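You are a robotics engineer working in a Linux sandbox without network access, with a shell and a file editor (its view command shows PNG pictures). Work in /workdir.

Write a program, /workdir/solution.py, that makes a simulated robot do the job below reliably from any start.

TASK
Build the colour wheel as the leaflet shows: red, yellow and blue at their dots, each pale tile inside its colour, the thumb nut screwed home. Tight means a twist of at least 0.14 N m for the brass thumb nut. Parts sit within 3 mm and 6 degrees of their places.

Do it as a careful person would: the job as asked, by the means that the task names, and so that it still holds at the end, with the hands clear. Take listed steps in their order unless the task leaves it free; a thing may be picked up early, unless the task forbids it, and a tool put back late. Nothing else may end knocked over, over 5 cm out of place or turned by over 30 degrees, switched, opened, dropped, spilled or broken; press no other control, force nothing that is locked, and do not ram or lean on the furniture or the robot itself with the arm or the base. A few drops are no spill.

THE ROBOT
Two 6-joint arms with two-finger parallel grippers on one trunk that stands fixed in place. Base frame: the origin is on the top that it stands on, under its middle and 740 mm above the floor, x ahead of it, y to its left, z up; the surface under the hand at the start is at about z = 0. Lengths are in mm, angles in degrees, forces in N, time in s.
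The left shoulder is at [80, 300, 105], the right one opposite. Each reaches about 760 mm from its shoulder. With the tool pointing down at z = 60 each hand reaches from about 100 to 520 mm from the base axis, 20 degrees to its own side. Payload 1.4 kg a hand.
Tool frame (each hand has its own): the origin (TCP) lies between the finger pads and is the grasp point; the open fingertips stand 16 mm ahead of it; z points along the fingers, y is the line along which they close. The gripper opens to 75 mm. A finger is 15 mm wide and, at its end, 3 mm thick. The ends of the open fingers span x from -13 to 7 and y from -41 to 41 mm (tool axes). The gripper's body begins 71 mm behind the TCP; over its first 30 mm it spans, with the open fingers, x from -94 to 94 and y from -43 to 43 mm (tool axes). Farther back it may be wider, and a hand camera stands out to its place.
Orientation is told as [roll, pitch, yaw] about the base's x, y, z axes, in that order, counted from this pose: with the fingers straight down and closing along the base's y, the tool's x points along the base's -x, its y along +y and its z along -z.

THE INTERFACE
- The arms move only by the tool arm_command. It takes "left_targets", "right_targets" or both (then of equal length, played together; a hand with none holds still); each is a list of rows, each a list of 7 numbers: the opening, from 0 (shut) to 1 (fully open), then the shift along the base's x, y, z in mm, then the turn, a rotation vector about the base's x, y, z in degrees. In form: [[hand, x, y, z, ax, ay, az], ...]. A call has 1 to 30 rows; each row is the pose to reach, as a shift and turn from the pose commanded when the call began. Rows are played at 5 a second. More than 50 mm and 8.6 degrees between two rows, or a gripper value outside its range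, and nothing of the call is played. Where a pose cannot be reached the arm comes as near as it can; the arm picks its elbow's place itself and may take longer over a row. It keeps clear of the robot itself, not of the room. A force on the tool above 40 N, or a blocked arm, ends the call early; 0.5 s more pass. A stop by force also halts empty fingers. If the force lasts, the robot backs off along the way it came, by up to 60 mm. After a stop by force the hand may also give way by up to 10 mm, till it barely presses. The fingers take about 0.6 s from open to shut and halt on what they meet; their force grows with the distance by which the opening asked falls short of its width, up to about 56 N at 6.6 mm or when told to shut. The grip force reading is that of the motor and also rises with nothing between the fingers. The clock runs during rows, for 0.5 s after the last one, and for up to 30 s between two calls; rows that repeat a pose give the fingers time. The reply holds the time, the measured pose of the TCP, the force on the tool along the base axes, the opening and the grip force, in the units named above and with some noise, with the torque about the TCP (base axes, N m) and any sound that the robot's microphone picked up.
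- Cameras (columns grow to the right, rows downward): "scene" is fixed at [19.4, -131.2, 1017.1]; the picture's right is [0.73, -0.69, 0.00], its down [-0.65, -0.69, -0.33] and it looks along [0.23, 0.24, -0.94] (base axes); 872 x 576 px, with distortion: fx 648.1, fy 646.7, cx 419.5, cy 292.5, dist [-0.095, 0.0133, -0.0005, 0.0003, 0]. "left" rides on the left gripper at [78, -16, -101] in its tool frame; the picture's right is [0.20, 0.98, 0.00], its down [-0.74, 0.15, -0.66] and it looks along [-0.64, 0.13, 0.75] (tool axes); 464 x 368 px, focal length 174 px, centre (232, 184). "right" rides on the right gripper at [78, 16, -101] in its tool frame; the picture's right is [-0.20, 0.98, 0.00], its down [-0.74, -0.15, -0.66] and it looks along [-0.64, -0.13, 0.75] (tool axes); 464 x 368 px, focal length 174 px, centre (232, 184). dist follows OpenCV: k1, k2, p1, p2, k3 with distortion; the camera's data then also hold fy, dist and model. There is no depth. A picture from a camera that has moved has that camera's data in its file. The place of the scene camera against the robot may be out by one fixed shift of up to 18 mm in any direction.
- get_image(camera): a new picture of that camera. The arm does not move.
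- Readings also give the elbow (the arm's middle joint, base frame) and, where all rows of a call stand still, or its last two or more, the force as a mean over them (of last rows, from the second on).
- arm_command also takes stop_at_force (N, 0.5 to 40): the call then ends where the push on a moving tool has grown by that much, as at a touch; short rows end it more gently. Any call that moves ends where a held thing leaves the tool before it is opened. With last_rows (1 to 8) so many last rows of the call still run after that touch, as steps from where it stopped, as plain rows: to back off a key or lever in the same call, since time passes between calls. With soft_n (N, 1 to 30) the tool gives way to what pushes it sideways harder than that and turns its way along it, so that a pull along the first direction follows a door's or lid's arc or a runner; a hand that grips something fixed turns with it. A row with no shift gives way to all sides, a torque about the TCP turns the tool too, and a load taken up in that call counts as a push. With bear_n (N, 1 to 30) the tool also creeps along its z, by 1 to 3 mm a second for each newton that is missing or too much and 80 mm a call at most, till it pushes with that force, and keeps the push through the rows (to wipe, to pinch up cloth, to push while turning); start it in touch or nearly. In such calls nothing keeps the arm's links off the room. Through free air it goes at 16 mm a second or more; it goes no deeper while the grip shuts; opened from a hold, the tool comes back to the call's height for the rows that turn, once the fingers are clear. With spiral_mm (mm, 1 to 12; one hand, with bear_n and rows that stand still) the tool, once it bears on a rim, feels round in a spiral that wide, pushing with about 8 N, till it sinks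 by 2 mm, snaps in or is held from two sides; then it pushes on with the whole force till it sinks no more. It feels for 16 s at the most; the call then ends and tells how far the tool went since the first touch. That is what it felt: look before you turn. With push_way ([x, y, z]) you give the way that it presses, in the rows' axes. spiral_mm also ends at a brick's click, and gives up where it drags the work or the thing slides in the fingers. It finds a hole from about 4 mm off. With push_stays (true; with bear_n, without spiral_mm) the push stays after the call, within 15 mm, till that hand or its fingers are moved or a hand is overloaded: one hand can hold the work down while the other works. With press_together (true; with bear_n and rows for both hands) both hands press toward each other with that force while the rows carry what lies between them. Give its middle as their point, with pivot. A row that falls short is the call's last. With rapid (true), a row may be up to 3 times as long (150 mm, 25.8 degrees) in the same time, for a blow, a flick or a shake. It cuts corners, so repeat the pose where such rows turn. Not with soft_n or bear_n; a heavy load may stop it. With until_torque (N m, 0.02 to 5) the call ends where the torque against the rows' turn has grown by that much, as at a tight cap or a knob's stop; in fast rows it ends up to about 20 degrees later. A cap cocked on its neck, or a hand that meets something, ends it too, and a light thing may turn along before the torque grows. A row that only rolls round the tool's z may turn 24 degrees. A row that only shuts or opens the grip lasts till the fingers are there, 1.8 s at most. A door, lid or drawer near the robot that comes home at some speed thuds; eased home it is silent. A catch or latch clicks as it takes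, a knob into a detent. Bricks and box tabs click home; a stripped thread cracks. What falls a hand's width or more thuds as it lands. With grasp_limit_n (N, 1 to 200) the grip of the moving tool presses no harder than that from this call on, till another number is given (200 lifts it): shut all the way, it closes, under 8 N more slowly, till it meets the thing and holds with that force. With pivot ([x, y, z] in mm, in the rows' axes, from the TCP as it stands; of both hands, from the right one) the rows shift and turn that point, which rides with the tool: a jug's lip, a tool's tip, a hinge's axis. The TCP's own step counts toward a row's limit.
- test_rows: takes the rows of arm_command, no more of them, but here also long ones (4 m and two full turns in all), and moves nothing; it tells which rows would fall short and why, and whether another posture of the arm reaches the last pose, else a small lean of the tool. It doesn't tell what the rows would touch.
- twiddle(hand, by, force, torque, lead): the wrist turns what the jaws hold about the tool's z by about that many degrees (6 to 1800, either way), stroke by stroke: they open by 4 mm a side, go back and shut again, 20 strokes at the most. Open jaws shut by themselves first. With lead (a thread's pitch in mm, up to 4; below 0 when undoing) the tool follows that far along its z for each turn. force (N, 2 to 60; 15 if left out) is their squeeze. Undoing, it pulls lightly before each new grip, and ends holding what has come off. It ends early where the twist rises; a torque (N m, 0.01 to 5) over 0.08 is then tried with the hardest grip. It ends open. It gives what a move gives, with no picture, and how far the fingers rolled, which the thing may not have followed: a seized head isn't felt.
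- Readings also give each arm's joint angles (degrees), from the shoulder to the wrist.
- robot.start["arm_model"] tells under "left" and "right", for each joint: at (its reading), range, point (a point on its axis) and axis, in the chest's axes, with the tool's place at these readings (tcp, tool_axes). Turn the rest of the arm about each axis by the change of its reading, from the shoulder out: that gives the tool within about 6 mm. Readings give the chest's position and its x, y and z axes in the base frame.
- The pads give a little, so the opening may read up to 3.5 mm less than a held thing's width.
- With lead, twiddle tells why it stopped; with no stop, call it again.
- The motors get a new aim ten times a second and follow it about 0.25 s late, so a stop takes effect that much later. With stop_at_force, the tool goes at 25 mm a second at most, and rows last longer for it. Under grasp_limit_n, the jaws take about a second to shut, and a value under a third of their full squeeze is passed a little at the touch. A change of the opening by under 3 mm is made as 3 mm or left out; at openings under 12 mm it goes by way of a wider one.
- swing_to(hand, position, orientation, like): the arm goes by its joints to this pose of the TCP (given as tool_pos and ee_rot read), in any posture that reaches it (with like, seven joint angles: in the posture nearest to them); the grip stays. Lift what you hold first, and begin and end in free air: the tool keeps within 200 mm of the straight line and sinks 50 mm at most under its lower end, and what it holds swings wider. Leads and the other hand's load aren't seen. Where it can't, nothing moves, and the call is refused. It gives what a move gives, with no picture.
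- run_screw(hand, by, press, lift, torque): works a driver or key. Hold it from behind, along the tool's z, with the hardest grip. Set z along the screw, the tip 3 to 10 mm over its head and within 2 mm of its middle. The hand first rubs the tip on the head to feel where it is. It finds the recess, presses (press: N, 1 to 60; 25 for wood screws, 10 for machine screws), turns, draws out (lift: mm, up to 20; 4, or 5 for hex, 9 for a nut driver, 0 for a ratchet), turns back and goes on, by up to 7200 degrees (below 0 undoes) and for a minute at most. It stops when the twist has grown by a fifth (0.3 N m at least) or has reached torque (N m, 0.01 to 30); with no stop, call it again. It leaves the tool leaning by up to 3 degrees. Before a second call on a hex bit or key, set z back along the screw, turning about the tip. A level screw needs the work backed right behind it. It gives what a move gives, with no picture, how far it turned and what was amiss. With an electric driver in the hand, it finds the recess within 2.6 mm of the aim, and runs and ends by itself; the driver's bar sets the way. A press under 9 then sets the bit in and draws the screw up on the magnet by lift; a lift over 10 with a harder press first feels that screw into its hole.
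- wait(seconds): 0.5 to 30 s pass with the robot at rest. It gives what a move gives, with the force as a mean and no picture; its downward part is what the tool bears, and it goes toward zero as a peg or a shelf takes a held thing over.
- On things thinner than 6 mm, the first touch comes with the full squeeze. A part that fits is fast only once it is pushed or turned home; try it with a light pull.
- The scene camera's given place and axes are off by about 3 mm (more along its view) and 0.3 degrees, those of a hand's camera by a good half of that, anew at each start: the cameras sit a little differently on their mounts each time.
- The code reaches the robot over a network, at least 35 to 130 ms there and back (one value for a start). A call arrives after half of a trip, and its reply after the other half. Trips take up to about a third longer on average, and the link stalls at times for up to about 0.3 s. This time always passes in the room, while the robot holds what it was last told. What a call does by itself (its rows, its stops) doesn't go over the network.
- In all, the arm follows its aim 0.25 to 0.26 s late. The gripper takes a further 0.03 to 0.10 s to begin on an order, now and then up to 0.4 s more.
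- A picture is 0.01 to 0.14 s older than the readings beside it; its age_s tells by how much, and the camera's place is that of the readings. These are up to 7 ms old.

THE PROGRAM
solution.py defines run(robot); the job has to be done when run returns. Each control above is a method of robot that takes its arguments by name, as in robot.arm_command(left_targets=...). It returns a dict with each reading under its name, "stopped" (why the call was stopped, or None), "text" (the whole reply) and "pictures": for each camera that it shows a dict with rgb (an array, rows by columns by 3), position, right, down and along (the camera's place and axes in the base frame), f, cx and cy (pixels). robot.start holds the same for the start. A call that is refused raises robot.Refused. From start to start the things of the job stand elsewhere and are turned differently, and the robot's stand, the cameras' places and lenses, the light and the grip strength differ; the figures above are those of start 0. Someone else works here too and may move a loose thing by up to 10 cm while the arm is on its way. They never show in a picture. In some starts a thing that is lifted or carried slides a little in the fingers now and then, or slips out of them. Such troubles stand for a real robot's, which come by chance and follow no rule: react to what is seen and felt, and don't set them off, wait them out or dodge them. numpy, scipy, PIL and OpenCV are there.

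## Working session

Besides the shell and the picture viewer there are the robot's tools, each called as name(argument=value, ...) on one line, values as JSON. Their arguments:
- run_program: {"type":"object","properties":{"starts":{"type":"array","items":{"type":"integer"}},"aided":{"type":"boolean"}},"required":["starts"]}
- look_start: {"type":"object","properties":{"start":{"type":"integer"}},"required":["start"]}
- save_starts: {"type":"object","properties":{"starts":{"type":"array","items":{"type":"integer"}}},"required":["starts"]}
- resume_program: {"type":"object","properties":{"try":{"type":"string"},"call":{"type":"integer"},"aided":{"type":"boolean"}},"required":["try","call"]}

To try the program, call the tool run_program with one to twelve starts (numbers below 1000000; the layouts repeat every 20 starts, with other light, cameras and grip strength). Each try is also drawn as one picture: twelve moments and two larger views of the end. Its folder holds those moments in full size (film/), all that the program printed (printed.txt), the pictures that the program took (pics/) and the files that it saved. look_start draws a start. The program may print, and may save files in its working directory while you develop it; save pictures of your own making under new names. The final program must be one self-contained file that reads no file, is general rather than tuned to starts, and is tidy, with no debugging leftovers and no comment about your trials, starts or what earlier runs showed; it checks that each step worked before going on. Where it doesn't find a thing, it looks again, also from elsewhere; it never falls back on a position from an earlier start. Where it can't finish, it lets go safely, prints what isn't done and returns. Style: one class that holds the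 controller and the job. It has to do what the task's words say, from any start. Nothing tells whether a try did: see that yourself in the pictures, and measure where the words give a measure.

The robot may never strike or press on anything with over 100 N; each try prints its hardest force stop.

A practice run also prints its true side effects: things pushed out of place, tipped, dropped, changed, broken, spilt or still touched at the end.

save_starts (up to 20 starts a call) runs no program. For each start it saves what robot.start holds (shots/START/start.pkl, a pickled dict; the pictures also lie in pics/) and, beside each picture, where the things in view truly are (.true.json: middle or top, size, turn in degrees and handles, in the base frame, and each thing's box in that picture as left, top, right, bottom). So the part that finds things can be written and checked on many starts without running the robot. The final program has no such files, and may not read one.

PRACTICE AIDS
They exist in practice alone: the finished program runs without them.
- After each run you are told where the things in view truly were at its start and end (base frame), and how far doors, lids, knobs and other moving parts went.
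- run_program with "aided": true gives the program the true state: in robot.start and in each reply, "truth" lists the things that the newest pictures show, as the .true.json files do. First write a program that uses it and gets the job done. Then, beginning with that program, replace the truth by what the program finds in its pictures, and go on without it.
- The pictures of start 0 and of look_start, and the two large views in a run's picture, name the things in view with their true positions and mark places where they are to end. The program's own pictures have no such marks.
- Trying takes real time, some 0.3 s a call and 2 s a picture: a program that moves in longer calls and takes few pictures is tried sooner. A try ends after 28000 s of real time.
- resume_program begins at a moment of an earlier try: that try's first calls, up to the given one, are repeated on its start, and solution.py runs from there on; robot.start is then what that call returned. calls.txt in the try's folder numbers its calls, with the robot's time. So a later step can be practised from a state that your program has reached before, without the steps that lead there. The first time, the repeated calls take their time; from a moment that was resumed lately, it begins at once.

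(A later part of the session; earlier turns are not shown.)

View /workdir/tmp/a.png

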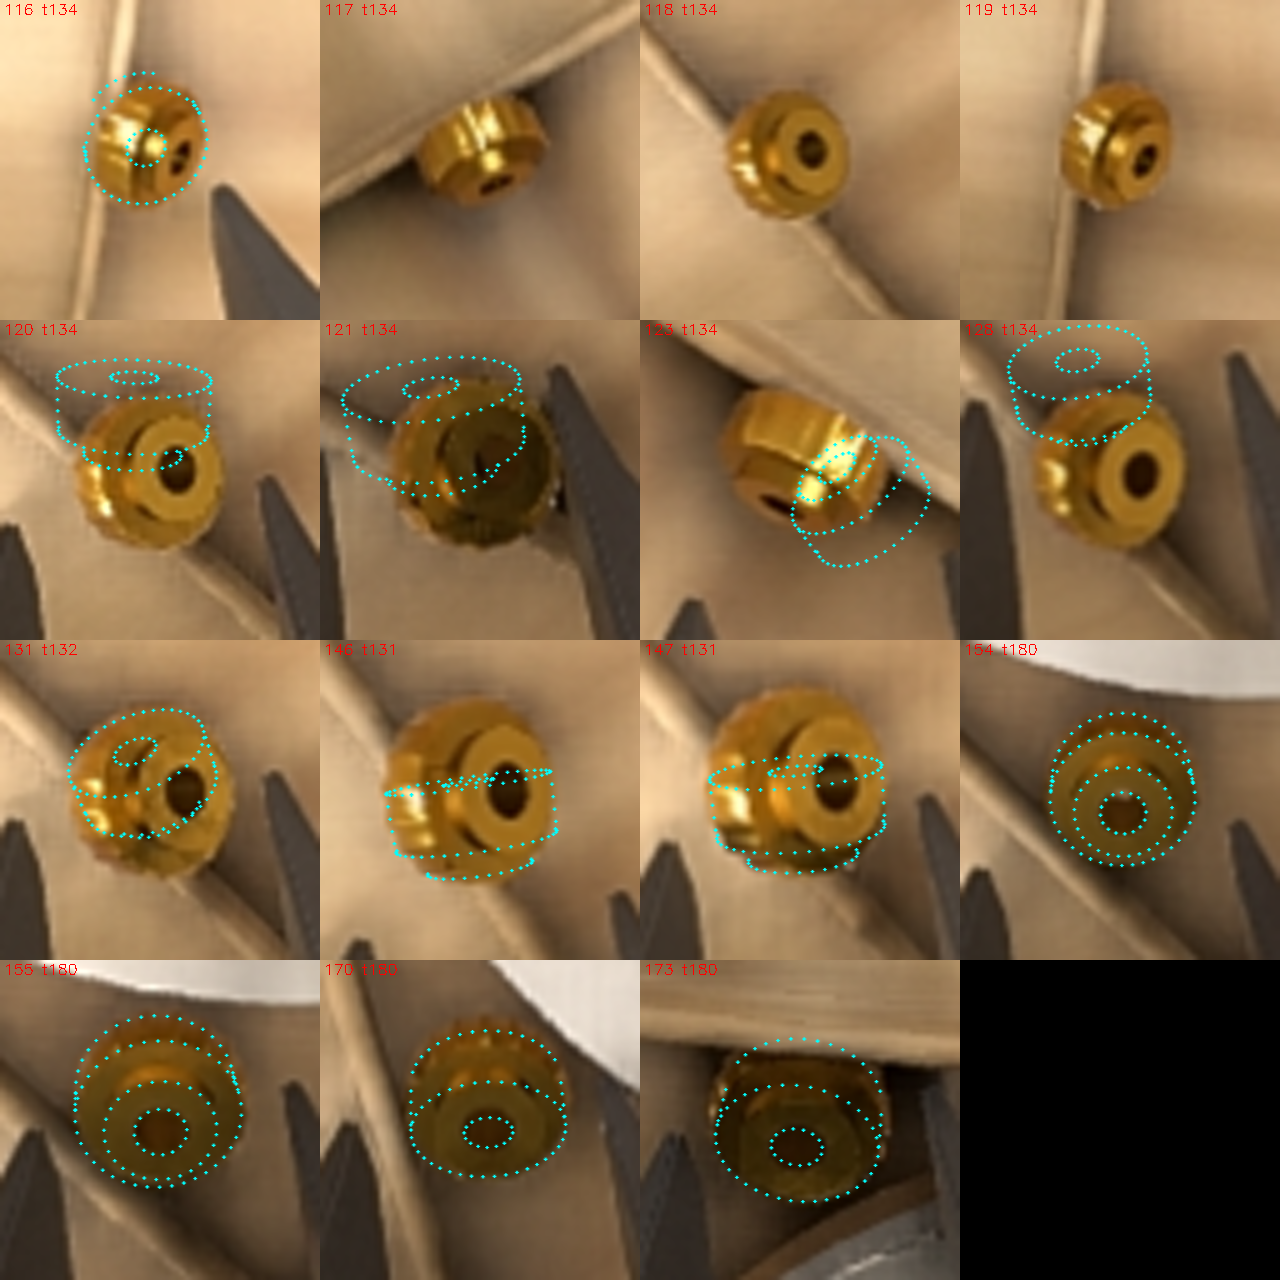

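```bash
cd /workdir && wc -l src/*.py && cat src/c_job.py
```

```text
  521 src/a_head.py
   96 src/b_arm.py
  911 src/c_job.py
  104 src/z_dev.py
 1632 total


# ----------------------------------------------------------------------------------------- the parts

def list_parts():
    """The parts in the leaflet's order, each with its colour and its seat in the board's frame."""
    def part(name, shape, tint, seat):
        return SimpleNamespace(name=name, shape=shape, tint=tint, seat=seat, placed=False,
                               seen=None, near=np.array([330, 0]), fallen=False, failures=[], misses=[])

    parts = [part(f"{kind} {name} tile", shape, tints[k],
                  level_pose(0, 0, POCKET_Z - LATTICE_Z, angle * DEG) @ pose_of((shape.seat_radius, 0, 0)))
             for k, (kind, shape) in enumerate((("large", LARGE), ("pale", SMALL)))
             for name, (angle, *tints) in COLOURS.items()]
    z = 0.0
    for name, shape, tint in (("spacer", SPACER, (29, 0.5)), ("pointer", POINTER, None),
                              ("thumb nut", NUT, (42, 0.78))):
        parts.append(part(name, shape, tint, level_pose(0, 0, z, POINTER_YAW)))
        z += shape.top
    return parts


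def colour_misfit(part, colours):
    """How far the colours seen of a thing are from a part's; up to about 16 it may be that part."""
    def misfit(hue, saturation, value, doubt):
        if part.tint is None:
            return (np.maximum(0, value - 0.3) / 0.06) ** 2
        spread = 16 if 90 < part.tint[0] < 320 else 8
        return (wrap(hue - part.tint[0], 360) / spread) ** 2 + ((saturation - part.tint[1]) / 0.09) ** 2 + doubt

    return np.average([min(misfit(*colour.T).min(), 30) for colour in colours],
                      weights=[len(colour) ** -0.5 for colour in colours])


def tipped(out, up, tilt, twist):
    """A tile's pose in the frame of its seat at a stage of TIPPING."""
    return pose_of((out, 0, up), (0, -tilt * DEG, twist * DEG))


def entry_of(part):
    """The pose, in the frame of its seat, in which a part is lined up."""
    if part.shape.hole:
        return pose_of((0, 0, POST_Z - LATTICE_Z - part.seat[2, 3] + HOVER))
    return tipped(*TIPPING[0][:4])


def alike_poses(shape, pose):
    """The poses in which a part looks the same."""
    return [pose @ level_pose(0, 0, 0, yaw) for yaw in np.arange(0, 2 * np.pi - 1e-6, shape.period or np.pi / 6)]


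def grasps_of(shape):
    """Poses of the tool in a part's frame, each with a cost, the upright ones first."""
    grasps, yaws = [], range(-105, 106, 15) if shape is SMALL else range(-180, 180, 15)
    if shape is POINTER or shape is ON_EDGE:
        yaws = (0, 180)
    for lean, cost in ((0, 0), (10 * DEG, 1.5), (-10 * DEG, 4.5), (20 * DEG, 6), (30 * DEG, 12)):
        z = shape.grip_z + TIP * (np.cos(lean) - 1) + 5 * abs(np.sin(lean))     # the fingertips stay as high
        grasps += [(upright(0, 0, z, yaw * DEG, lean), cost) for yaw in yaws]
    return grasps


def clearance(points, opening):
    """How far these points in the tool's frame are, at least, from the fingers and the gap between them."""
    x, y, z = points[points[:, 2] < TIP].T
    depth = (TIP - z) / 74
    beside = [-6 - 56 * depth - x, x - 5 - 5 * depth, abs(y) - opening / 2 - 3 - 20 * depth]
    return np.max(beside, axis=0).min(initial=np.inf)


def merit(fit):
    """How well a thing's edges matched, less what its tilt makes doubtful."""
    return fit.worth - 0.6 * np.arccos(min(1, fit.pose[2, 2]))


class ColourWheel:
    """The controller of both arms, and the job."""

    def __init__(self, robot):
        self.robot, self.reply = robot, robot.start
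        self.arms = [describe_arm(robot.start, side) for side in ("left", "right")]
        self.parts = list_parts()
        self.pointer, self.nut = self.parts[-2:]
        self.held = None                        # the part in hand
        self.taken, self.grip = None, None      # its pose in the tool's frame when it was taken, and now
        self.homes = []                         # where the parts lay at first
        self.far = 510.0                        # the leaflet stands beyond this x
        self.tight = False

    # ---------------------------------------------------------------------------------------- moving

    def command(self, arm, rows, aim, **options):
        """Play rows that end at this aim. False if the arm was stopped; its aim is then where it stands."""
        self.reply = self.robot.arm_command(**{arm.side + "_targets": rows}, **options)
        tool = read_tool(self.reply, arm.side)
        self.read_joints(arm, tool)
        self.log('call', 'arm_command', arm, {arm.side + '_targets': rows, **options})  #DEV
        stopped = self.reply["stopped"] or "out of reach" in self.reply["text"]
        arm.aim = tool if stopped else aim
        return not stopped

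    def read_joints(self, arm, tool):
        """Take over the arm's joint readings, refined by the finer reading of its tool."""
        coarse = np.radians(self.reply[arm.side + "_joint angles"])[JOINTS]
        fine = solve(arm, tool, coarse)
        arm.joints = coarse if fine is None else fine

    def width(self, arm):
        return self.reply[arm.side + "_width"]

    def tool(self, arm):
        return true_tool(arm, arm.joints)

    def play(self, arm, path):
        """Send an arm along these joint readings, about one row for each. False if it was stopped."""
        poses = [arm.aim]
        for pose in (forward(arm, joints)[0] for joints in path if joints is not None):
            last = poses[-1]
            shift, turn = pose[:3, 3] - last[:3, 3], turn_of(pose @ inverse(last))
            steps = int(max(np.linalg.norm(shift) / 48, np.linalg.norm(turn) / (8.3 * DEG))) + 1
            poses += [moved(last, shift * k / steps, turn * k / steps) for k in range(1, steps + 1)]
        poses.pop(0)
        while poses:
            rows = []
            while poses and len(rows) < 30:
                turn = turn_of(poses[0] @ inverse(arm.aim)) / DEG
                if np.linalg.norm(turn) > 165:
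                    break
                last = poses.pop(0)
                rows.append(np.r_[arm.opening / OPEN, last[:3, 3] - arm.aim[:3, 3], turn].tolist())
            if not self.command(arm, rows, last):
                return False
        return True

    def ease_along(self, arm, legs, fade=10):
        """Short moves, each a pose, the push there and a number of rows, with a dither against sticking."""
        path = [solve(arm, arm.aim, arm.joints)]
        for pose, force, rows in legs:
            goal = joints_pushing(arm, pose, np.array(force, float))
            if goal is None or path[0] is None:
                return False
            path += list(np.linspace(path[-1], goal, rows + 1)[1:])
        path = path[1:] + path[-1:] * fade
        return self.play(arm, [joints + DITHER * (-1) ** k * min(1, (len(path) - 1 - k) / fade)
                               for k, joints in enumerate(path)])

    def ease_to(self, arm, tool):
        """A short move through free air, from which the arm's lag is learnt unless something holds the hand up."""
        distance = np.linalg.norm(tool[:3, 3] - self.tool(arm)[:3, 3])
        arrived = self.ease_along(arm, [(tool, (0, 0, 0), int(distance / 7) + 1)])
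        read = read_tool(self.reply, arm.side)
        lag = read[:3, 3] - arm.aim[:3, 3]
        if arrived and (lag[2] < 0 or self.reply[arm.side + "_force"][2] < 4):
            arm.aim = moved(arm.aim, np.where(abs(lag) > 4, 0.8, [0.5, 0.5, 0.2]) * lag,
                            0.4 * turn_of(read @ inverse(arm.aim)))

    def touch_down(self, arm, tool):
        """Lower the hand till it rests lightly on something that is expected at this pose."""
        for beyond in (7, 12):
            self.ease_along(arm, [(moved(tool, (0, 0, -beyond)), (0, 0, 0), 5)], 6)
            if self.tool(arm)[2, 3] > tool[2, 3] - beyond + 5:
                return True
        return False

    def vertical(self, arm, start, z, pace=20.0):
        """Joint readings that take the tool from a pose straight up or down to a height."""
        heights = np.linspace(start[2, 3], z, int(abs(z - start[2, 3]) / pace) + 2)[1:]
        return [joints_leaning(arm, at_height(start, height)) for height in heights]

    def cruising_height(self, arm, tool):
        """The TCP height at which the hand and its load pass over the knobs and, near it, over the post."""
        below, span = (self.held.shape.grip_z, max(50, self.held.shape.span)) if self.held else (16, 50)
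        near = np.clip((span + 80 - gap(tool, arm.board)) / 50, 0, 1) if arm.board is not None else 1
        return below + 54 + 36 * near

    def travel(self, arm, goal):
        """Up, across and down to a tool pose. False if the arm didn't get there."""
        if arm.parked:
            for other in self.arms:
                if not other.parked:
                    self.park(other)
        arm.parked = False
        here = self.tool(arm)
        above = [at_height(pose, max(pose[2, 3], self.cruising_height(arm, pose))) for pose in (here, goal)]
        first, last = (joints_leaning(arm, pose) for pose in above)
        if first is None or last is None:
            return False
        path = self.vertical(arm, here, above[0][2, 3]) + [first]
        steps = int(max(gap(here, goal) / 32, abs(last - first).max() / (7 * DEG))) + 2
        for share in np.linspace(0, 1, steps + 1)[1:]:
            pose = true_tool(arm, first + (last - first) * share)
            pose[0, 3] = min(pose[0, 3], max(here[0, 3], goal[0, 3]) + 5)
            z = (1 - share) * above[0][2, 3] + share * above[1][2, 3]
            path.append(joints_leaning(arm, at_height(pose, max(z, self.cruising_height(arm, pose)))))
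        path += [last] + self.vertical(arm, above[1], goal[2, 3])
        self.play(arm, path + path[-1:])
        return np.linalg.norm(self.tool(arm)[:3, 3] - goal[:3, 3]) < 16

    def rise(self, arm, by, pace=10.0):
        here = self.tool(arm)
        path = self.vertical(arm, here, here[2, 3] + by, pace)
        self.play(arm, path + path[-1:])

    def set_jaws(self, arm, opening, **options):
        """Open or shut the jaws while the hand stands still."""
        arm.opening = opening
        self.command(arm, [[opening / OPEN, 0, 0, 0, 0, 0, 0]] * 2, arm.aim, **options)

    def park(self, arm):
        """Move a hand out of the other one's way."""
        arm.parked = False
        self.travel(arm, upright(330, arm.sign * 450, 120, arm.sign * 0.4))
        arm.parked = True

    # --------------------------------------------------------------------------------------- looking

    def look(self, arm):
        """A new view from an arm's camera."""
        picture = self.robot.get_image(camera=arm.side)["pictures"][arm.side]
        self.read_joints(arm, read_camera(picture) @ inverse(arm.mount))
        tool = self.tool(arm)
        self.log('view', arm, picture, SimpleNamespace(pose=tool @ true_mount(arm)))  #DEV
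        return make_view(picture, tool @ true_mount(arm), tool, self.width(arm) + 1, arm.white)

    def fit_board(self, view, pose, spread):
        """Refine the board's pose on the edges that its tiles leave in sight."""
        view = SimpleNamespace(**{**vars(view), "hidden": view.hidden.copy()})
        for part in self.parts:
            if part.placed:
                hide(view, part.shape, pose @ part.seat @ pose_of((0, 0, 4)), 1)
        sigma = (10, 10, 4 * spread, spread, spread, 10)
        fit = fit_edges(view, None, levelled(pose, LATTICE_Z), sigma, (6, 4, 2.5, 1.5, 1.5))
        self.note('board', fit.share, fit.count, fit.pose[:3, 3], turn_of(fit.pose) / DEG)  #DEV
        self.log('fit', None, fit)  #DEV
        return fit.pose if fit.share > 0.6 and fit.count > 70 else None

    def find_board(self, arm, view, spread=0.5):
        """Bring the board's pose up to date from a picture; spread is how far (degrees) the hand may lean."""
        pose = self.fit_board(view, arm.board, spread)
        if pose is None:
            self.note('BOARD LOST')  #DEV
            fit = spot_board(view, self.tool(arm)[:3, 3], [np.zeros(2)])
            pose = None if fit is None else self.fit_board(view, fit.pose, spread)
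            if pose is None:
                return False
            change = levelled(pose, LATTICE_Z) @ inverse(levelled(arm.board, LATTICE_Z))
            for other in self.arms:
                other.board = None if other.board is None else change @ other.board
        arm.board = pose
        return True

    def seek_board(self, arm):
        """Look for the board from several sides, and give the picture that shows it."""
        self.note('SEEK BOARD')  #DEV
        for turn, lean in ((0, 0), (50, 0), (-50, 0), (0, 15), (0, -15)):
            self.travel(arm, self.viewpoint(arm, arm.board, turn * DEG, lean * DEG, 145))
            view = self.look(arm)
            if self.find_board(arm, view, 1.0):
                return view
        raise RuntimeError("the board can't be found")

    def look_at_board(self, arm):
        """A picture that shows the board: from where the hand is or, failing that, from elsewhere."""
        view = self.look(arm)
        return view if self.find_board(arm, view) else self.seek_board(arm)

    def viewpoint(self, arm, target, turn, lean, z=125):
        """A tool pose that looks at a target, turned by so much from the arm's own heading."""
        yaw = bearing(arm, target) + turn
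        place = target[:2, 3] - (40 + 200 * lean) * np.array([np.cos(yaw), np.sin(yaw)])
        base = arm.points[0, :2]
        radius = np.linalg.norm(place - base)
        return upright(*(base + (place - base) * np.clip(radius, 210, 390) / radius), z, yaw, lean)

    def fit_errors(self, arm, sightings, touched=False):
        """Choose the arm's errors so that all sightings show one level board. Gives the worst misfit."""
        spread = np.r_[np.array([0.6, 0.6, 0.6, 4, 3, 2]) * DEG, [2] * 3, [0.15 * DEG] * 3]
        noise = np.array([0.8, 0.8, 0.5, 0.1 * DEG, 0.1 * DEG, 0.2 * DEG])

        def boards(errors):
            return [true_tool(arm, joints, errors) @ true_mount(arm, errors) @ seen for joints, seen in sightings]

        def misfits(values):
            errors, board = values[:15], inverse(level_pose(*values[15:17], LATTICE_Z, values[17]))
            tip = carry(inverse(true_mount(arm, errors) @ sightings[-1][1]), np.array([0, 0, TIP]))
            at_home = true_tool(arm, arm.at, errors)[:3, 3] - arm.home[:3, 3]
            return np.concatenate([offset_of(board @ pose) / noise for pose in boards(errors)]
                                  + [[touched * tip[2] / 0.2], errors[:12] / spread, at_home / (3, 3, 12)])

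        last = boards(arm.errors)[-1]
        result = least_squares(misfits, np.r_[arm.errors, last[:2, 3], yaw_of(last)], x_scale="jac")
        arm.errors = result.x[:15]
        arm.board = boards(arm.errors)[-1]
        self.note('calib', arm.side, arm.errors[:6] / DEG, arm.errors[6:9], arm.errors[12:], 'worst', abs(result.fun[:-15]).max(), 'board', arm.board[:3, 3], yaw_of(arm.board) / DEG)  #DEV
< truncated lines 301-637 >
...og('fit', shape, fit)  #DEV
        self.note('grip', fit.share, fit.count, 'change', offset_of(inverse(tool @ self.taken) @ fit.pose) / [1, 1, 1, DEG, DEG, DEG], 'at', (inverse(tool) @ fit.pose)[:3, 3], 'loose', loose.share, (inverse(tool) @ loose.pose)[:3, 3], turn_of(inverse(tool) @ loose.pose @ inverse(self.taken)) / DEG, 'true', self.truth(self.held, fit.pose))  #DEV
        self.grip = inverse(tool) @ fit.pose
        hide(view, shape, fit.pose, 3)
        return True

    def hand_for(self, pose):
        """The tool pose that holds the part in this pose."""
        return pose @ inverse(self.grip)

    def held_offset(self, arm, pose):
        """How far the held part is from a pose, in that pose's axes."""
        return offset_of(inverse(pose) @ self.tool(arm) @ self.grip)

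    def set_down(self, arm, target):
        """Leave the held part in this pose on the table or a tray. False if it fell."""
        part = self.held
        if self.holding(arm):
            self.travel(arm, self.hand_for(moved(target, (0, 0, 15))))
        if self.holding(arm):
            self.touch_down(arm, self.hand_for(target))
        self.let_go(arm)
        return not part.fallen

    def turn_over(self, arm, target):
        """Set the nut down nearly a quarter turn on, from where it tips into its next posture. False if it fell."""
        nut, lying = self.held, self.held.seen.pose
        if self.set_down(arm, target):
            nut.shape = nut.seen.shape = nut.shape.turned
            nut.seen.pose = lying
        return not nut.fallen

    def line_up(self, arm, entry):
        """Hold the part at a pose in the board's frame, going by pictures that show both. False if that fails."""
        for _ in range(8):
            goal = self.hand_for(arm.board @ entry)
            if not self.holding(arm) or leeway(arm, joints_for(arm, goal)) < 2 * DEG:
                return False
            high = gap(goal, self.tool(arm)) > 15
            if high:
                self.travel(arm, at_height(goal, max(goal[2, 3] + 8, self.cruising_height(arm, goal))))
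            else:
                if self.tool(arm)[2, 3] > goal[2, 3] + 20:
                    self.travel(arm, moved(goal, (0, 0, 8)))
                self.ease_to(arm, goal)
            view = self.look(arm)
            if not self.check_grip(arm, view):
                return False
            if not self.find_board(arm, view):
                self.seek_board(arm)
                continue
            miss = self.held_offset(arm, arm.board @ entry)
            self.note('lineup', miss / [1, 1, 1, DEG, DEG, DEG])  #DEV
            if not high and np.hypot(*miss[:2]) < 1.8:
                break
        return np.linalg.norm(self.held_offset(arm, arm.board @ entry)[:3]) < 5

    def tip_in(self, arm, seat):
        """Dip a tile's inner edge into its pocket, slide it against the inner wall and lay it flat."""
        self.ease_along(arm, [(self.hand_for(seat @ tipped(*place)), seat[:3, :3] @ (-inward, 0, -down), rows)
                              for *place, inward, down, rows in TIPPING[1:]], 6)
        self.note('TIPPED', self.held.name, self.held_offset(arm, seat) / [1, 1, 1, DEG, DEG, DEG])  #DEV
        return self.held_offset(arm, seat)[2] < 2.5

    def slip_on(self, arm, seat):
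        """Feel a part onto the post in a small spiral and lower it; the nut must stop at its thread."""
        def leg(x, y, z, rows, push=0.0):
            return self.hand_for(seat @ pose_of((x, y, z))), (0, 0, -push), rows

        top = entry_of(self.held)[2, 3] - HOVER
        spiral = np.c_[fan(0, 4 * np.pi, 11) * np.linspace(2, 4.5, 11)[:, None], top - np.linspace(4, 7, 11)]
        self.ease_along(arm, [leg(0, 0, top - 4, 6), *(leg(*place, 2) for place in spiral), leg(0, 0, top - 10, 5)], 6)
        self.note('SLIPPED', self.held.name, top, self.held_offset(arm, seat) / [1, 1, 1, DEG, DEG, DEG])  #DEV
        sunk = top - self.held_offset(arm, seat)[2]
        if self.held.shape is NUT:
            return 3.2 < sunk < 8
        if sunk < 4:
            return False
        self.ease_along(arm, [leg(0, 0, top / 3, 6), leg(0, 0, 0, 6, 2.5)], 6)
        self.note('LOWERED', self.held.name, self.held_offset(arm, seat) / [1, 1, 1, DEG, DEG, DEG])  #DEV
        return self.held_offset(arm, seat)[2] < 3

    def insert(self, arm, target):
        """Bring the held part to its seat and leave it there. False if it was put back or fell."""
        part = self.held
        seat = inverse(arm.board) @ target
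        for _ in range(2):
            if part.shape is OVERTURNED or not self.line_up(arm, seat @ entry_of(part)):
                break
            if (self.slip_on if part.shape.hole else self.tip_in)(arm, arm.board @ seat) and self.holding(arm):
                self.let_go(arm)
                part.seen, part.placed = None, part.shape is NUT or self.seated(arm, part)
                part.fallen = not part.placed
                return part.placed
            self.rise(arm, entry_of(part)[2, 3] - self.held_offset(arm, arm.board @ seat)[2], 4)
        self.note('PUT BACK', part.name)  #DEV
        self.set_down(arm, part.seen.pose)
        return False

    def seated(self, arm, part):
        """Whether the part that was just let go is seen in its place."""
        view = self.look_at_board(arm)
        fit = fit_edges(view, part.shape, arm.board @ part.seat, (1, 1, 0.3, 0.3, 0.3, 1.5), (2.5, 1.5, 1.5))
        self.log('fit', part.shape, fit)  #DEV
        self.note('seated', part.name, fit.share, fit.count, offset_of(inverse(arm.board @ part.seat) @ fit.pose) / [1, 1, 1, DEG, DEG, DEG], colour_misfit(part, [colour_of(view, part.shape, fit.pose)]), 'NOT SEATED' if fit.share <= 0.35 else '')  #DEV
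        return fit.share > 0.35

    # -------------------------------------------------------------------------------------- screwing

    def nut_hand(self, arm, yaw, height):
        """The tool pose that grips the nut when that stands so high above its seat."""
        return upright(*arm.board[:2, 3], LATTICE_Z + self.nut.seat[2, 3] + height + NUT.grip_z + 3, yaw)

    def longest_stroke(self, arm):
        """The longest run of clockwise yaws, up to a good half turn, through which an arm can turn the nut."""
        runs = [[]]
        for yaw in bearing(arm, arm.board) + np.arange(119, -120, -7) * DEG:
            free = all(self.strain(arm, self.nut_hand(arm, yaw, height)) < 6 for height in (0, 10))
            runs.append(runs[-1] + [yaw] if free else [])
        return max(runs, key=len)[-29:]

    def nut_height(self, arm, estimate):
        """How high the nut stands above its seat, sought near an estimate; that itself if a picture doesn't tell."""
        view = self.look(arm)
        if not self.find_board(arm, view):
            return estimate
        seat = levelled(arm.board) @ self.nut.seat
        fit = max((fit_edges(view, NUT, moved(seat, (0, 0, z)), (0.3, 0.3, 3, 0.3, 0.3, 1), (2.5, 1.5, 1.5))
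                   for z in (estimate - 2, estimate, estimate + 2)), key=share_of)
        self.log('fit', NUT, fit)  #DEV
        self.note('NUT seen', fit.share, fit.count, (inverse(seat) @ fit.pose)[:3, 3])  #DEV
        return fit.pose[2, 3] - seat[2, 3] if fit.share > NUT.least else estimate

    def swing_round_nut(self, arm, yaw, height):
        """Bring the open fingers round the nut at this yaw."""
        goal, here = self.nut_hand(arm, yaw, height), self.tool(arm)
        arm.opening = 2 * NUT.radius + 12
        if gap(goal, here) > 5 or here[2, 3] > goal[2, 3] + 12:
            self.travel(arm, moved(goal, (0, 0, 20)))
            self.look_at_board(arm)
            self.travel(arm, self.nut_hand(arm, yaw, height + 20))
        else:
            heading = bearing(arm, arm.board)
            start = heading + wrap(yaw_of(here @ DOWN) - heading)
            yaws = np.linspace(start, yaw, int(abs(yaw - start) / (7.5 * DEG)) + 2)
            self.play(arm, [joints_leaning(arm, self.nut_hand(arm, step, height)) for step in yaws])
        self.ease_to(arm, self.nut_hand(arm, yaw, height))

    def turn_nut(self, arm, yaws, height, push):
        """Turn the gripped nut through these yaws while bearing down on it. Gives the twist that is read."""
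        path = [joints_pushing(arm, self.nut_hand(arm, yaw, height), np.array([0, 0, -push])) for yaw in yaws]
        self.play(arm, path + path[-1:] * 2)
        self.note('nut turned', yaw_of(self.tool(arm) @ DOWN) / DEG, self.width(arm), self.reply[arm.side + '_force'], self.reply[arm.side + '_ft_torque'], (inverse(self.nut_hand(arm, yaws[-1], height)) @ self.tool(arm))[:3, 3])  #DEV
        return self.reply[arm.side + "_ft_torque"][2]

    def tighten(self, arm, stroke, height, twists):
        """One stroke in small steps, pressing the board down so that it stays put. True if the nut got tight.

        The twists read so far are nearly all the wrist's own friction, so only what exceeds their median counts.
        """
        self.turn_nut(arm, stroke[:1], height, 5)
        tight = False
        for yaw in np.arange(stroke[0], stroke[-1], -3.5 * DEG):
            twists.append(self.turn_nut(arm, [yaw], height, 10))
            beyond = np.array(twists[-5:]) - np.median(twists)
            tight = beyond[-1] > TIGHT + 0.16 or beyond.mean() > TIGHT + 0.08
            if tight or self.reply["stopped"] or self.width(arm) < 2 * NUT.radius - 4:
                break
        hand = self.tool(arm)
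        self.play(arm, [joints_pushing(arm, hand, np.array([0, 0, -push])) for push in (8, 6, 4, 2, 0, 0)])
        self.note('NUT tight', tight, beyond, np.median(twists))  #DEV
        return tight

    def screw_home(self, nut):
        """Run the nut down in long, light strokes, and tighten it when it is near the pointer."""
        arm, stroke = max(((arm, self.longest_stroke(arm)) for arm in self.arms), key=lambda pair: len(pair[1]))
        self.note('NUT stroke', arm.side, len(stroke))  #DEV
        if len(stroke) < 3:
            raise RuntimeError("the thumb nut is out of reach")
        drop = PITCH * (stroke[0] - stroke[-1]) / (2 * np.pi)
        height, expected, twists, tight = 8.0, 10.0, [], False
        while not tight and expected > -10:
            self.swing_round_nut(arm, stroke[0], height)
            height, expected = self.nut_height(arm, max(0, height - drop)), expected - drop
            last = min(height, expected) < drop + 0.7
            if last: self.checkpoint('tighten')  #DEV
            self.set_jaws(arm, 0, grasp_limit_n=45 if last else 15)
            nut.placed = abs(self.width(arm) - 2 * NUT.radius) < 4
            if nut.placed and last:
                tight = self.tighten(arm, stroke, height, twists)
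            elif nut.placed:
                twists.append(self.turn_nut(arm, stroke, height, 1.5))
            self.set_jaws(arm, 2 * NUT.radius + 12)
            if not nut.placed:
                nut.fallen, height = True, 8.0
                self.install(nut)
        self.rise(arm, 25)
        self.tight = tight and self.nut_height(arm, height) < 2.5

    # --------------------------------------------------------------------------------------- the job

    def install(self, part):
        """Get a part into its place, in as many moves and tries as that takes."""
        for _ in range(20):
            if part is self.nut and part.failures:
                self.straighten_pointer()
            if not part.seen:
                self.search(part)
            if part.shape is NUT and min(gap(part.seen.pose, arm.board) for arm in self.arms) < 5:
                part.seen, part.placed = None, True     # it fell onto the post
                return
            arm, grasp, target, deliver = self.plan(part)
            lying = part.seen.pose
            if not (self.approach(arm, part, grasp) and self.pick(arm, part, grasp) and deliver(arm, target)):
                print(f"The {part.name} needs another try.")
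                part.failures.append((arm.side, grasp))
                part.misses.append(lying)
            elif part.placed:
                return
        raise RuntimeError(f"the {part.name} doesn't go into its place")

    def straighten_pointer(self):
        """Put the pointer on anew if a mishap with the nut has knocked it round."""
        arm = next(arm for arm in self.arms if not arm.parked)
        view = self.seek_board(arm)
        seat = arm.board @ self.pointer.seat
        fit = max((fit_edges(view, POINTER, seat @ level_pose(0, 0, 0, yaw), (1, 1, 0.3, 0.3, 0.3, 4), (3, 2, 1.5))
                   for yaw in np.arange(-90, 90, 4) * DEG), key=share_of)
        self.note('POINTER', fit.share, fit.count, offset_of(inverse(seat) @ fit.pose)[:3], yaw_of(inverse(seat) @ fit.pose) / DEG)  #DEV
        if fit.share > 0.5 and abs(yaw_of(inverse(seat) @ fit.pose)) > 4 * DEG:
            fit.shape, fit.worth, fit.colours = POINTER, fit.share, [colour_of(view, POINTER, fit.pose)]
            self.pointer.seen, self.pointer.placed = fit, False
            self.install(self.pointer)

    def prepare(self):
        """Calibrate the arms, and find the board and every part."""
        for arm in self.arms:
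            self.calibrate(arm)
            self.survey(arm)
        for part in self.parts:
            if not part.seen:
                self.search(part)
        self.homes = [part.seen.pose[:2, 3] for part in self.parts if part.seen]
        self.far = sorted(x for x, _ in self.homes)[-2] + 45
        self.share_out()

    def assemble(self):
        """Put the parts in place in the leaflet's order, and screw the nut home."""
        for part in self.parts:
            if part.placed: continue  #DEV
            self.checkpoint('before ' + part.name)  #DEV
            self.install(part)
        self.checkpoint('nut on')  #DEV
        self.screw_home(self.nut)

    def finish(self):
        """Put down what is still in hand, clear the hands away and tell what is left undone."""
        for arm in self.arms:
            if not arm.parked:
                with suppress(self.robot.Refused):
                    if self.held:
                        self.set_down(arm, levelled(self.held.seen.pose))
                    self.park(arm)
        undone = [f"the {part.name} isn't in its place" for part in self.parts if not part.placed]
        undone += [] if self.tight else ["the thumb nut isn't tight"]
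        print("Not done: " + "; ".join(undone) if undone else "The colour wheel is built and its nut is tight.")

    def work(self):
        """Do the whole job."""
        try:
            self.prepare()
            self.assemble()
        except (RuntimeError, self.robot.Refused) as trouble:
            print("Stopped:", trouble)
            self.note('FAIL', trouble)  #DEV
        finally:
            self.finish()


def run(robot):
    ColourWheel(robot).work()
```

```bash
cd /workdir && sed -n 298,470p src/c_job.py
```

```text
        """Learn an arm's errors and its camera's colour cast from several views of the board."""
        tilts = [np.array([a, b]) * DEG for a in (-4, 0, 4) for b in (-4, 0, 4)]
        for x, y in ((310, 100), (260, 40), (330, 180), (240, 140)):
            self.travel(arm, upright(x, arm.sign * y, 140, -arm.sign * 0.4))
            view = self.look(arm)
            fit = spot_board(view, self.tool(arm)[:3, 3], tilts)
            if fit is None:
                continue
            sightings, whites = [(arm.joints, inverse(view.pose) @ fit.pose)], [rim_colours(view, fit.pose)]
            worst = self.fit_errors(arm, sightings)
            for turn, lean, z in ((75, 0, 125), (0, -12, 110), (-75, 0, 125), (0, 18, 125)):
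                self.travel(arm, self.viewpoint(arm, arm.board, turn * DEG, lean * DEG, z))
                view = self.look(arm)
                if self.find_board(arm, view, 3 / len(sightings)):
                    sightings.append((arm.joints, inverse(view.pose) @ arm.board))
                    whites.append(rim_colours(view, arm.board))
                    worst = self.fit_errors(arm, sightings)
            arm.white = white_of(np.vstack(whites))
            self.note('white', arm.white)  #DEV
            if len(sightings) >= 4 and worst < 5 and self.touch_rim(arm):
                sightings.append((arm.joints, inverse(self.tool(arm) @ true_mount(arm)) @ arm.board))
                worst = self.fit_errors(arm, sightings, True)
                self.rise(arm, 30)
                if worst < 5:
                    return
        raise RuntimeError("the board can't be found")

    def touch_rim(self, arm):
        """Rest the shut fingertips on the board's rim and look at the board from there."""
        heading = bearing(arm, arm.board)
        x, y = arm.board[:2, 3] - DOT_RADIUS * np.array([np.cos(heading), np.sin(heading)])
        tool = upright(x, y, LATTICE_Z + TIP, heading)
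        arm.opening = 0
        self.travel(arm, moved(tool, (0, 0, 20)))
        self.ease_to(arm, moved(tool, (0, 0, 9)))
        return self.touch_down(arm, tool) and self.find_board(arm, self.look(arm))

    def recognise(self, arm, view):
        """Add the loose things in a picture to those seen before."""
        loose = [part for part in self.parts if not part.placed]
        fits = []
        for shape in (LARGE, SMALL, SPACER, POINTER, NUT):
            alike = [part for part in loose if part.shape is shape]
            fits += [fit for fit in (spot_parts(view, shape, self.tool(arm)[:3, 3], TRAY_Z, FLAT) if alike else [])
                     if fit.worth > shape.least and gap(fit.pose, arm.board) > BOARD_RADIUS
                     and min(colour_misfit(part, fit.colours) for part in alike) < 16]
        self.share_out(fits)

    def share_out(self, fits=()):
        """Decide by shape and colour which of the loose things, known or newly seen, is which part."""
        loose, things = [part for part in self.parts if not part.placed], []
        for fit in sorted([part.seen for part in loose if part.seen] + list(fits), key=lambda fit: -fit.worth):
            same = next((thing for thing in things if gap(thing.pose, fit.pose) < 22), None)
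            if same is None and fit.pose[0, 3] < self.far:
                things.append(fit)
            elif same and same.shape is fit.shape:
                same.colours = same.colours + fit.colours
        misfits = np.array([[colour_misfit(part, thing.colours) if thing.shape is part.shape else np.inf
                             for thing in things] for part in loose])
        likely = misfits < np.minimum(16, misfits.min(0) + 4)
        costs = np.where(likely, misfits + [20 * (1 - thing.worth) for thing in things], 30)
        choice = dict(zip(*linear_sum_assignment(costs)))
        for k, part in enumerate(loose):
            before = part.seen  #DEV
            part.seen = things[choice[k]] if k in choice and likely[k, choice[k]] else None
            if part.seen and before is not part.seen: self.log('fit', part.shape, part.seen); self.note('  saw', part.name, part.seen.worth, part.seen.pose[:3, 3], yaw_of(part.seen.pose) / DEG, part.seen.colours[0][0], misfits[k, choice[k]], 'SWAP' if before and gap(before.pose, part.seen.pose) > 22 else '')  #DEV

    def recognise_fallen(self, arm, view, part):
        """Look for a part that fell: it may lie askew, on the board or on other parts, and the nut on the post."""
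        def plausible(fit):
            return (fit.worth > part.shape.least and colour_misfit(part, fit.colours) < 7
                    and fit.pose[0, 3] < self.far and (fit.pose[2, 3] < 45 or gap(fit.pose, arm.board) < 5)
                    and all(np.linalg.norm(fit.pose[:3, 3] - pose[:3, 3]) > 8 for pose in others)
                    and sum(gap(fit.pose, pose) < 18 for pose in part.misses) < 3)

        others = [arm.board @ other.seat if other.placed else other.seen.pose for other in self.parts
                  if other is not part and other.shape is part.shape and (other.placed or other.seen)]
        ways = list(product(POSTURES if part is self.nut else [part.shape], (TRAY_Z, POCKET_Z, LATTICE_Z)))
        ways += [(NUT, LATTICE_Z + part.seat[2, 3] + 6)] if part is self.nut else []
        fits = [fit for shape, floor in ways for fit in spot_parts(view, shape, self.tool(arm)[:3, 3], floor, ASKEW)
                if plausible(fit)]
        for fit in fits: self.note('  fallen?', _shape_name(fit.shape), fit.worth, fit.share, fit.pose[:3, 3], turn_of(fit.pose) / DEG, colour_misfit(part, fit.colours))  #DEV
        part.seen = max(fits, key=lambda fit: fit.worth - colour_misfit(part, fit.colours) / 40, default=None)
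        if part.seen: self.log('fit', part.seen.shape, part.seen)  #DEV

    def peer_at(self, arm, place, turn=0.0):
        """A view of a place on the table from close by."""
        arm.opening = OPEN
        tool = self.viewpoint(arm, level_pose(*place, 0, 0), turn, -8 * DEG, 90)
        self.travel(arm, at_height(tool, max(90, self.cruising_height(arm, tool))))
        return self.look(arm)

    def examine(self, arm, nut):
        """Tell from three sides which way up the fallen nut lies, if that's what was seen."""
        where, fits = nut.seen.pose, []
        for turn in (50, -50, 0):
            view = self.peer_at(arm, where[:2, 3], turn * DEG)
            fits += [fit for shape in POSTURES for fit in spot_parts(view, shape, where[:3, 3], where[2, 3], ASKEW)
                     if gap(fit.pose, where) < 18 and colour_misfit(nut, fit.colours) < 16]
        for fit in fits: self.note('  posture?', _shape_name(fit.shape), fit.worth, merit(fit), fit.pose[:3, 3], turn_of(fit.pose) / DEG, colour_misfit(nut, fit.colours))  #DEV
        nut.shape = max(POSTURES, key=lambda shape: sum(max(0, merit(fit) - 0.4) for fit in fits if fit.shape is shape))
        nut.seen = max((fit for fit in fits if fit.shape is nut.shape and fit.worth > 0.6), key=merit, default=None)
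        self.note('EXAMINED', _shape_name(nut.shape), nut.seen and nut.seen.pose[:3, 3], 'true', self.truth(nut, where))  #DEV
        if not nut.seen:
            nut.misses.append(where)

    def survey(self, arm):
        """Look over the tray on this arm's side of the board."""
        middle = arm.board[1, 3] + arm.sign * 265
        arm.opening = OPEN
        for x, y, lean in ((380, -50, 0), (250, -50, -12), (250, 50, -12), (380, 50, 0)):
            self.travel(arm, upright(x, middle + arm.sign * y, 90, 0, lean * DEG))
            self.recognise(arm, self.look(arm))

    def search(self, part):
        """Look for a part all over the table, first near where it was last; then once more, as if it had fallen."""
        self.note('SEARCH', part.name)  #DEV
        places = [part.near] + [np.array([x, y]) for x in (200, 310, 420) for y in range(-480, 481, 120)]
        places.sort(key=lambda place: np.linalg.norm(place - part.near))
        for fallen, (x, y) in product((part.fallen or part.shape.lie is not None, True), places):
            arm, part.fallen = self.arms[int(y < 0)], fallen
            view = self.peer_at(arm, (x + 20, y))
            self.recognise(arm, view)
            if fallen and not part.seen:
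                self.recognise_fallen(arm, view, part)
            if fallen and part.seen and part is self.nut:
                self.examine(arm, part)
            if part.seen:
                return
        raise RuntimeError(f"the {part.name} can't be found")

    # -------------------------------------------------------------------------------------- planning

    def strain(self, arm, tool):
        """How awkward a tool pose is: near a joint's limit, the arm's base, the mast, the post or the leaflet."""
        corners, post = carry(tool, BODY), carry(inverse(tool), raised([arm.board[:2, 3]], POST_Z))
        from_base, from_mast = (np.linalg.norm(corners[:, :2] - xy, axis=1).min() for xy in (arm.points[0, :2], 0))
        if from_base < 80 or from_mast < 60 or (np.hypot(*post[0, :2]) > 10 and clearance(post, 20) < 8):
            return np.inf
        room = leeway(arm, joints_for(arm, tool))
        if room < 3.5 * DEG:
            return np.inf
        overhang = (corners[:, 0] - 0.55 * corners[:, 2]).max() - self.far + 10
        return (7 * DEG / room) ** 2 + max(0, 100 - from_base) / 4 + max(0, overhang) / 5

    def crowding(self, arm, part, tool):
        """How awkward it is for the open fingers that the knobs and the pointer on the board are so near."""
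        points = [np.zeros((0, 3))]
        for other in self.parts:
            if other.placed:
                shape, pose = other.shape, inverse(tool) @ arm.board @ other.seat
                points.append(carry(pose, raised(circle(12) * shape.radius, shape.top)))
                points += [carry(pose, raised(shape.points, shape.face))] if shape is POINTER else []
        return 3 * max(0, 5 - clearance(np.vstack(points), 2 * part.shape.radius + 11))

    def best_move(self, part, source, targets, entry, upright_only=False):
        """The cheapest (cost, arm, grasp, target) that takes a part from a pose to one of an arm's targets."""
        best = (np.inf, None, None, None)
        for arm in self.arms:
            for grasp, cost in grasps_of(part.shape):
                if cost >= best[0] or (cost and upright_only):
                    break
                cost += 3 * sum(side == arm.side and np.linalg.norm(turn_of(failed @ inverse(grasp))) < 25 * DEG
                                for side, failed in part.failures)
                cost += self.strain(arm, source @ grasp)
                cost += self.crowding(arm, part, source @ grasp) if part.fallen else 0
                for target in targets(arm):
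                    total = cost
                    for pose in (target @ entry, target):
                        total += self.strain(arm, pose @ grasp) / 2 if total < best[0] else 0
                    if total < best[0]:
                        best = (total, arm, grasp, target)
        return best
```

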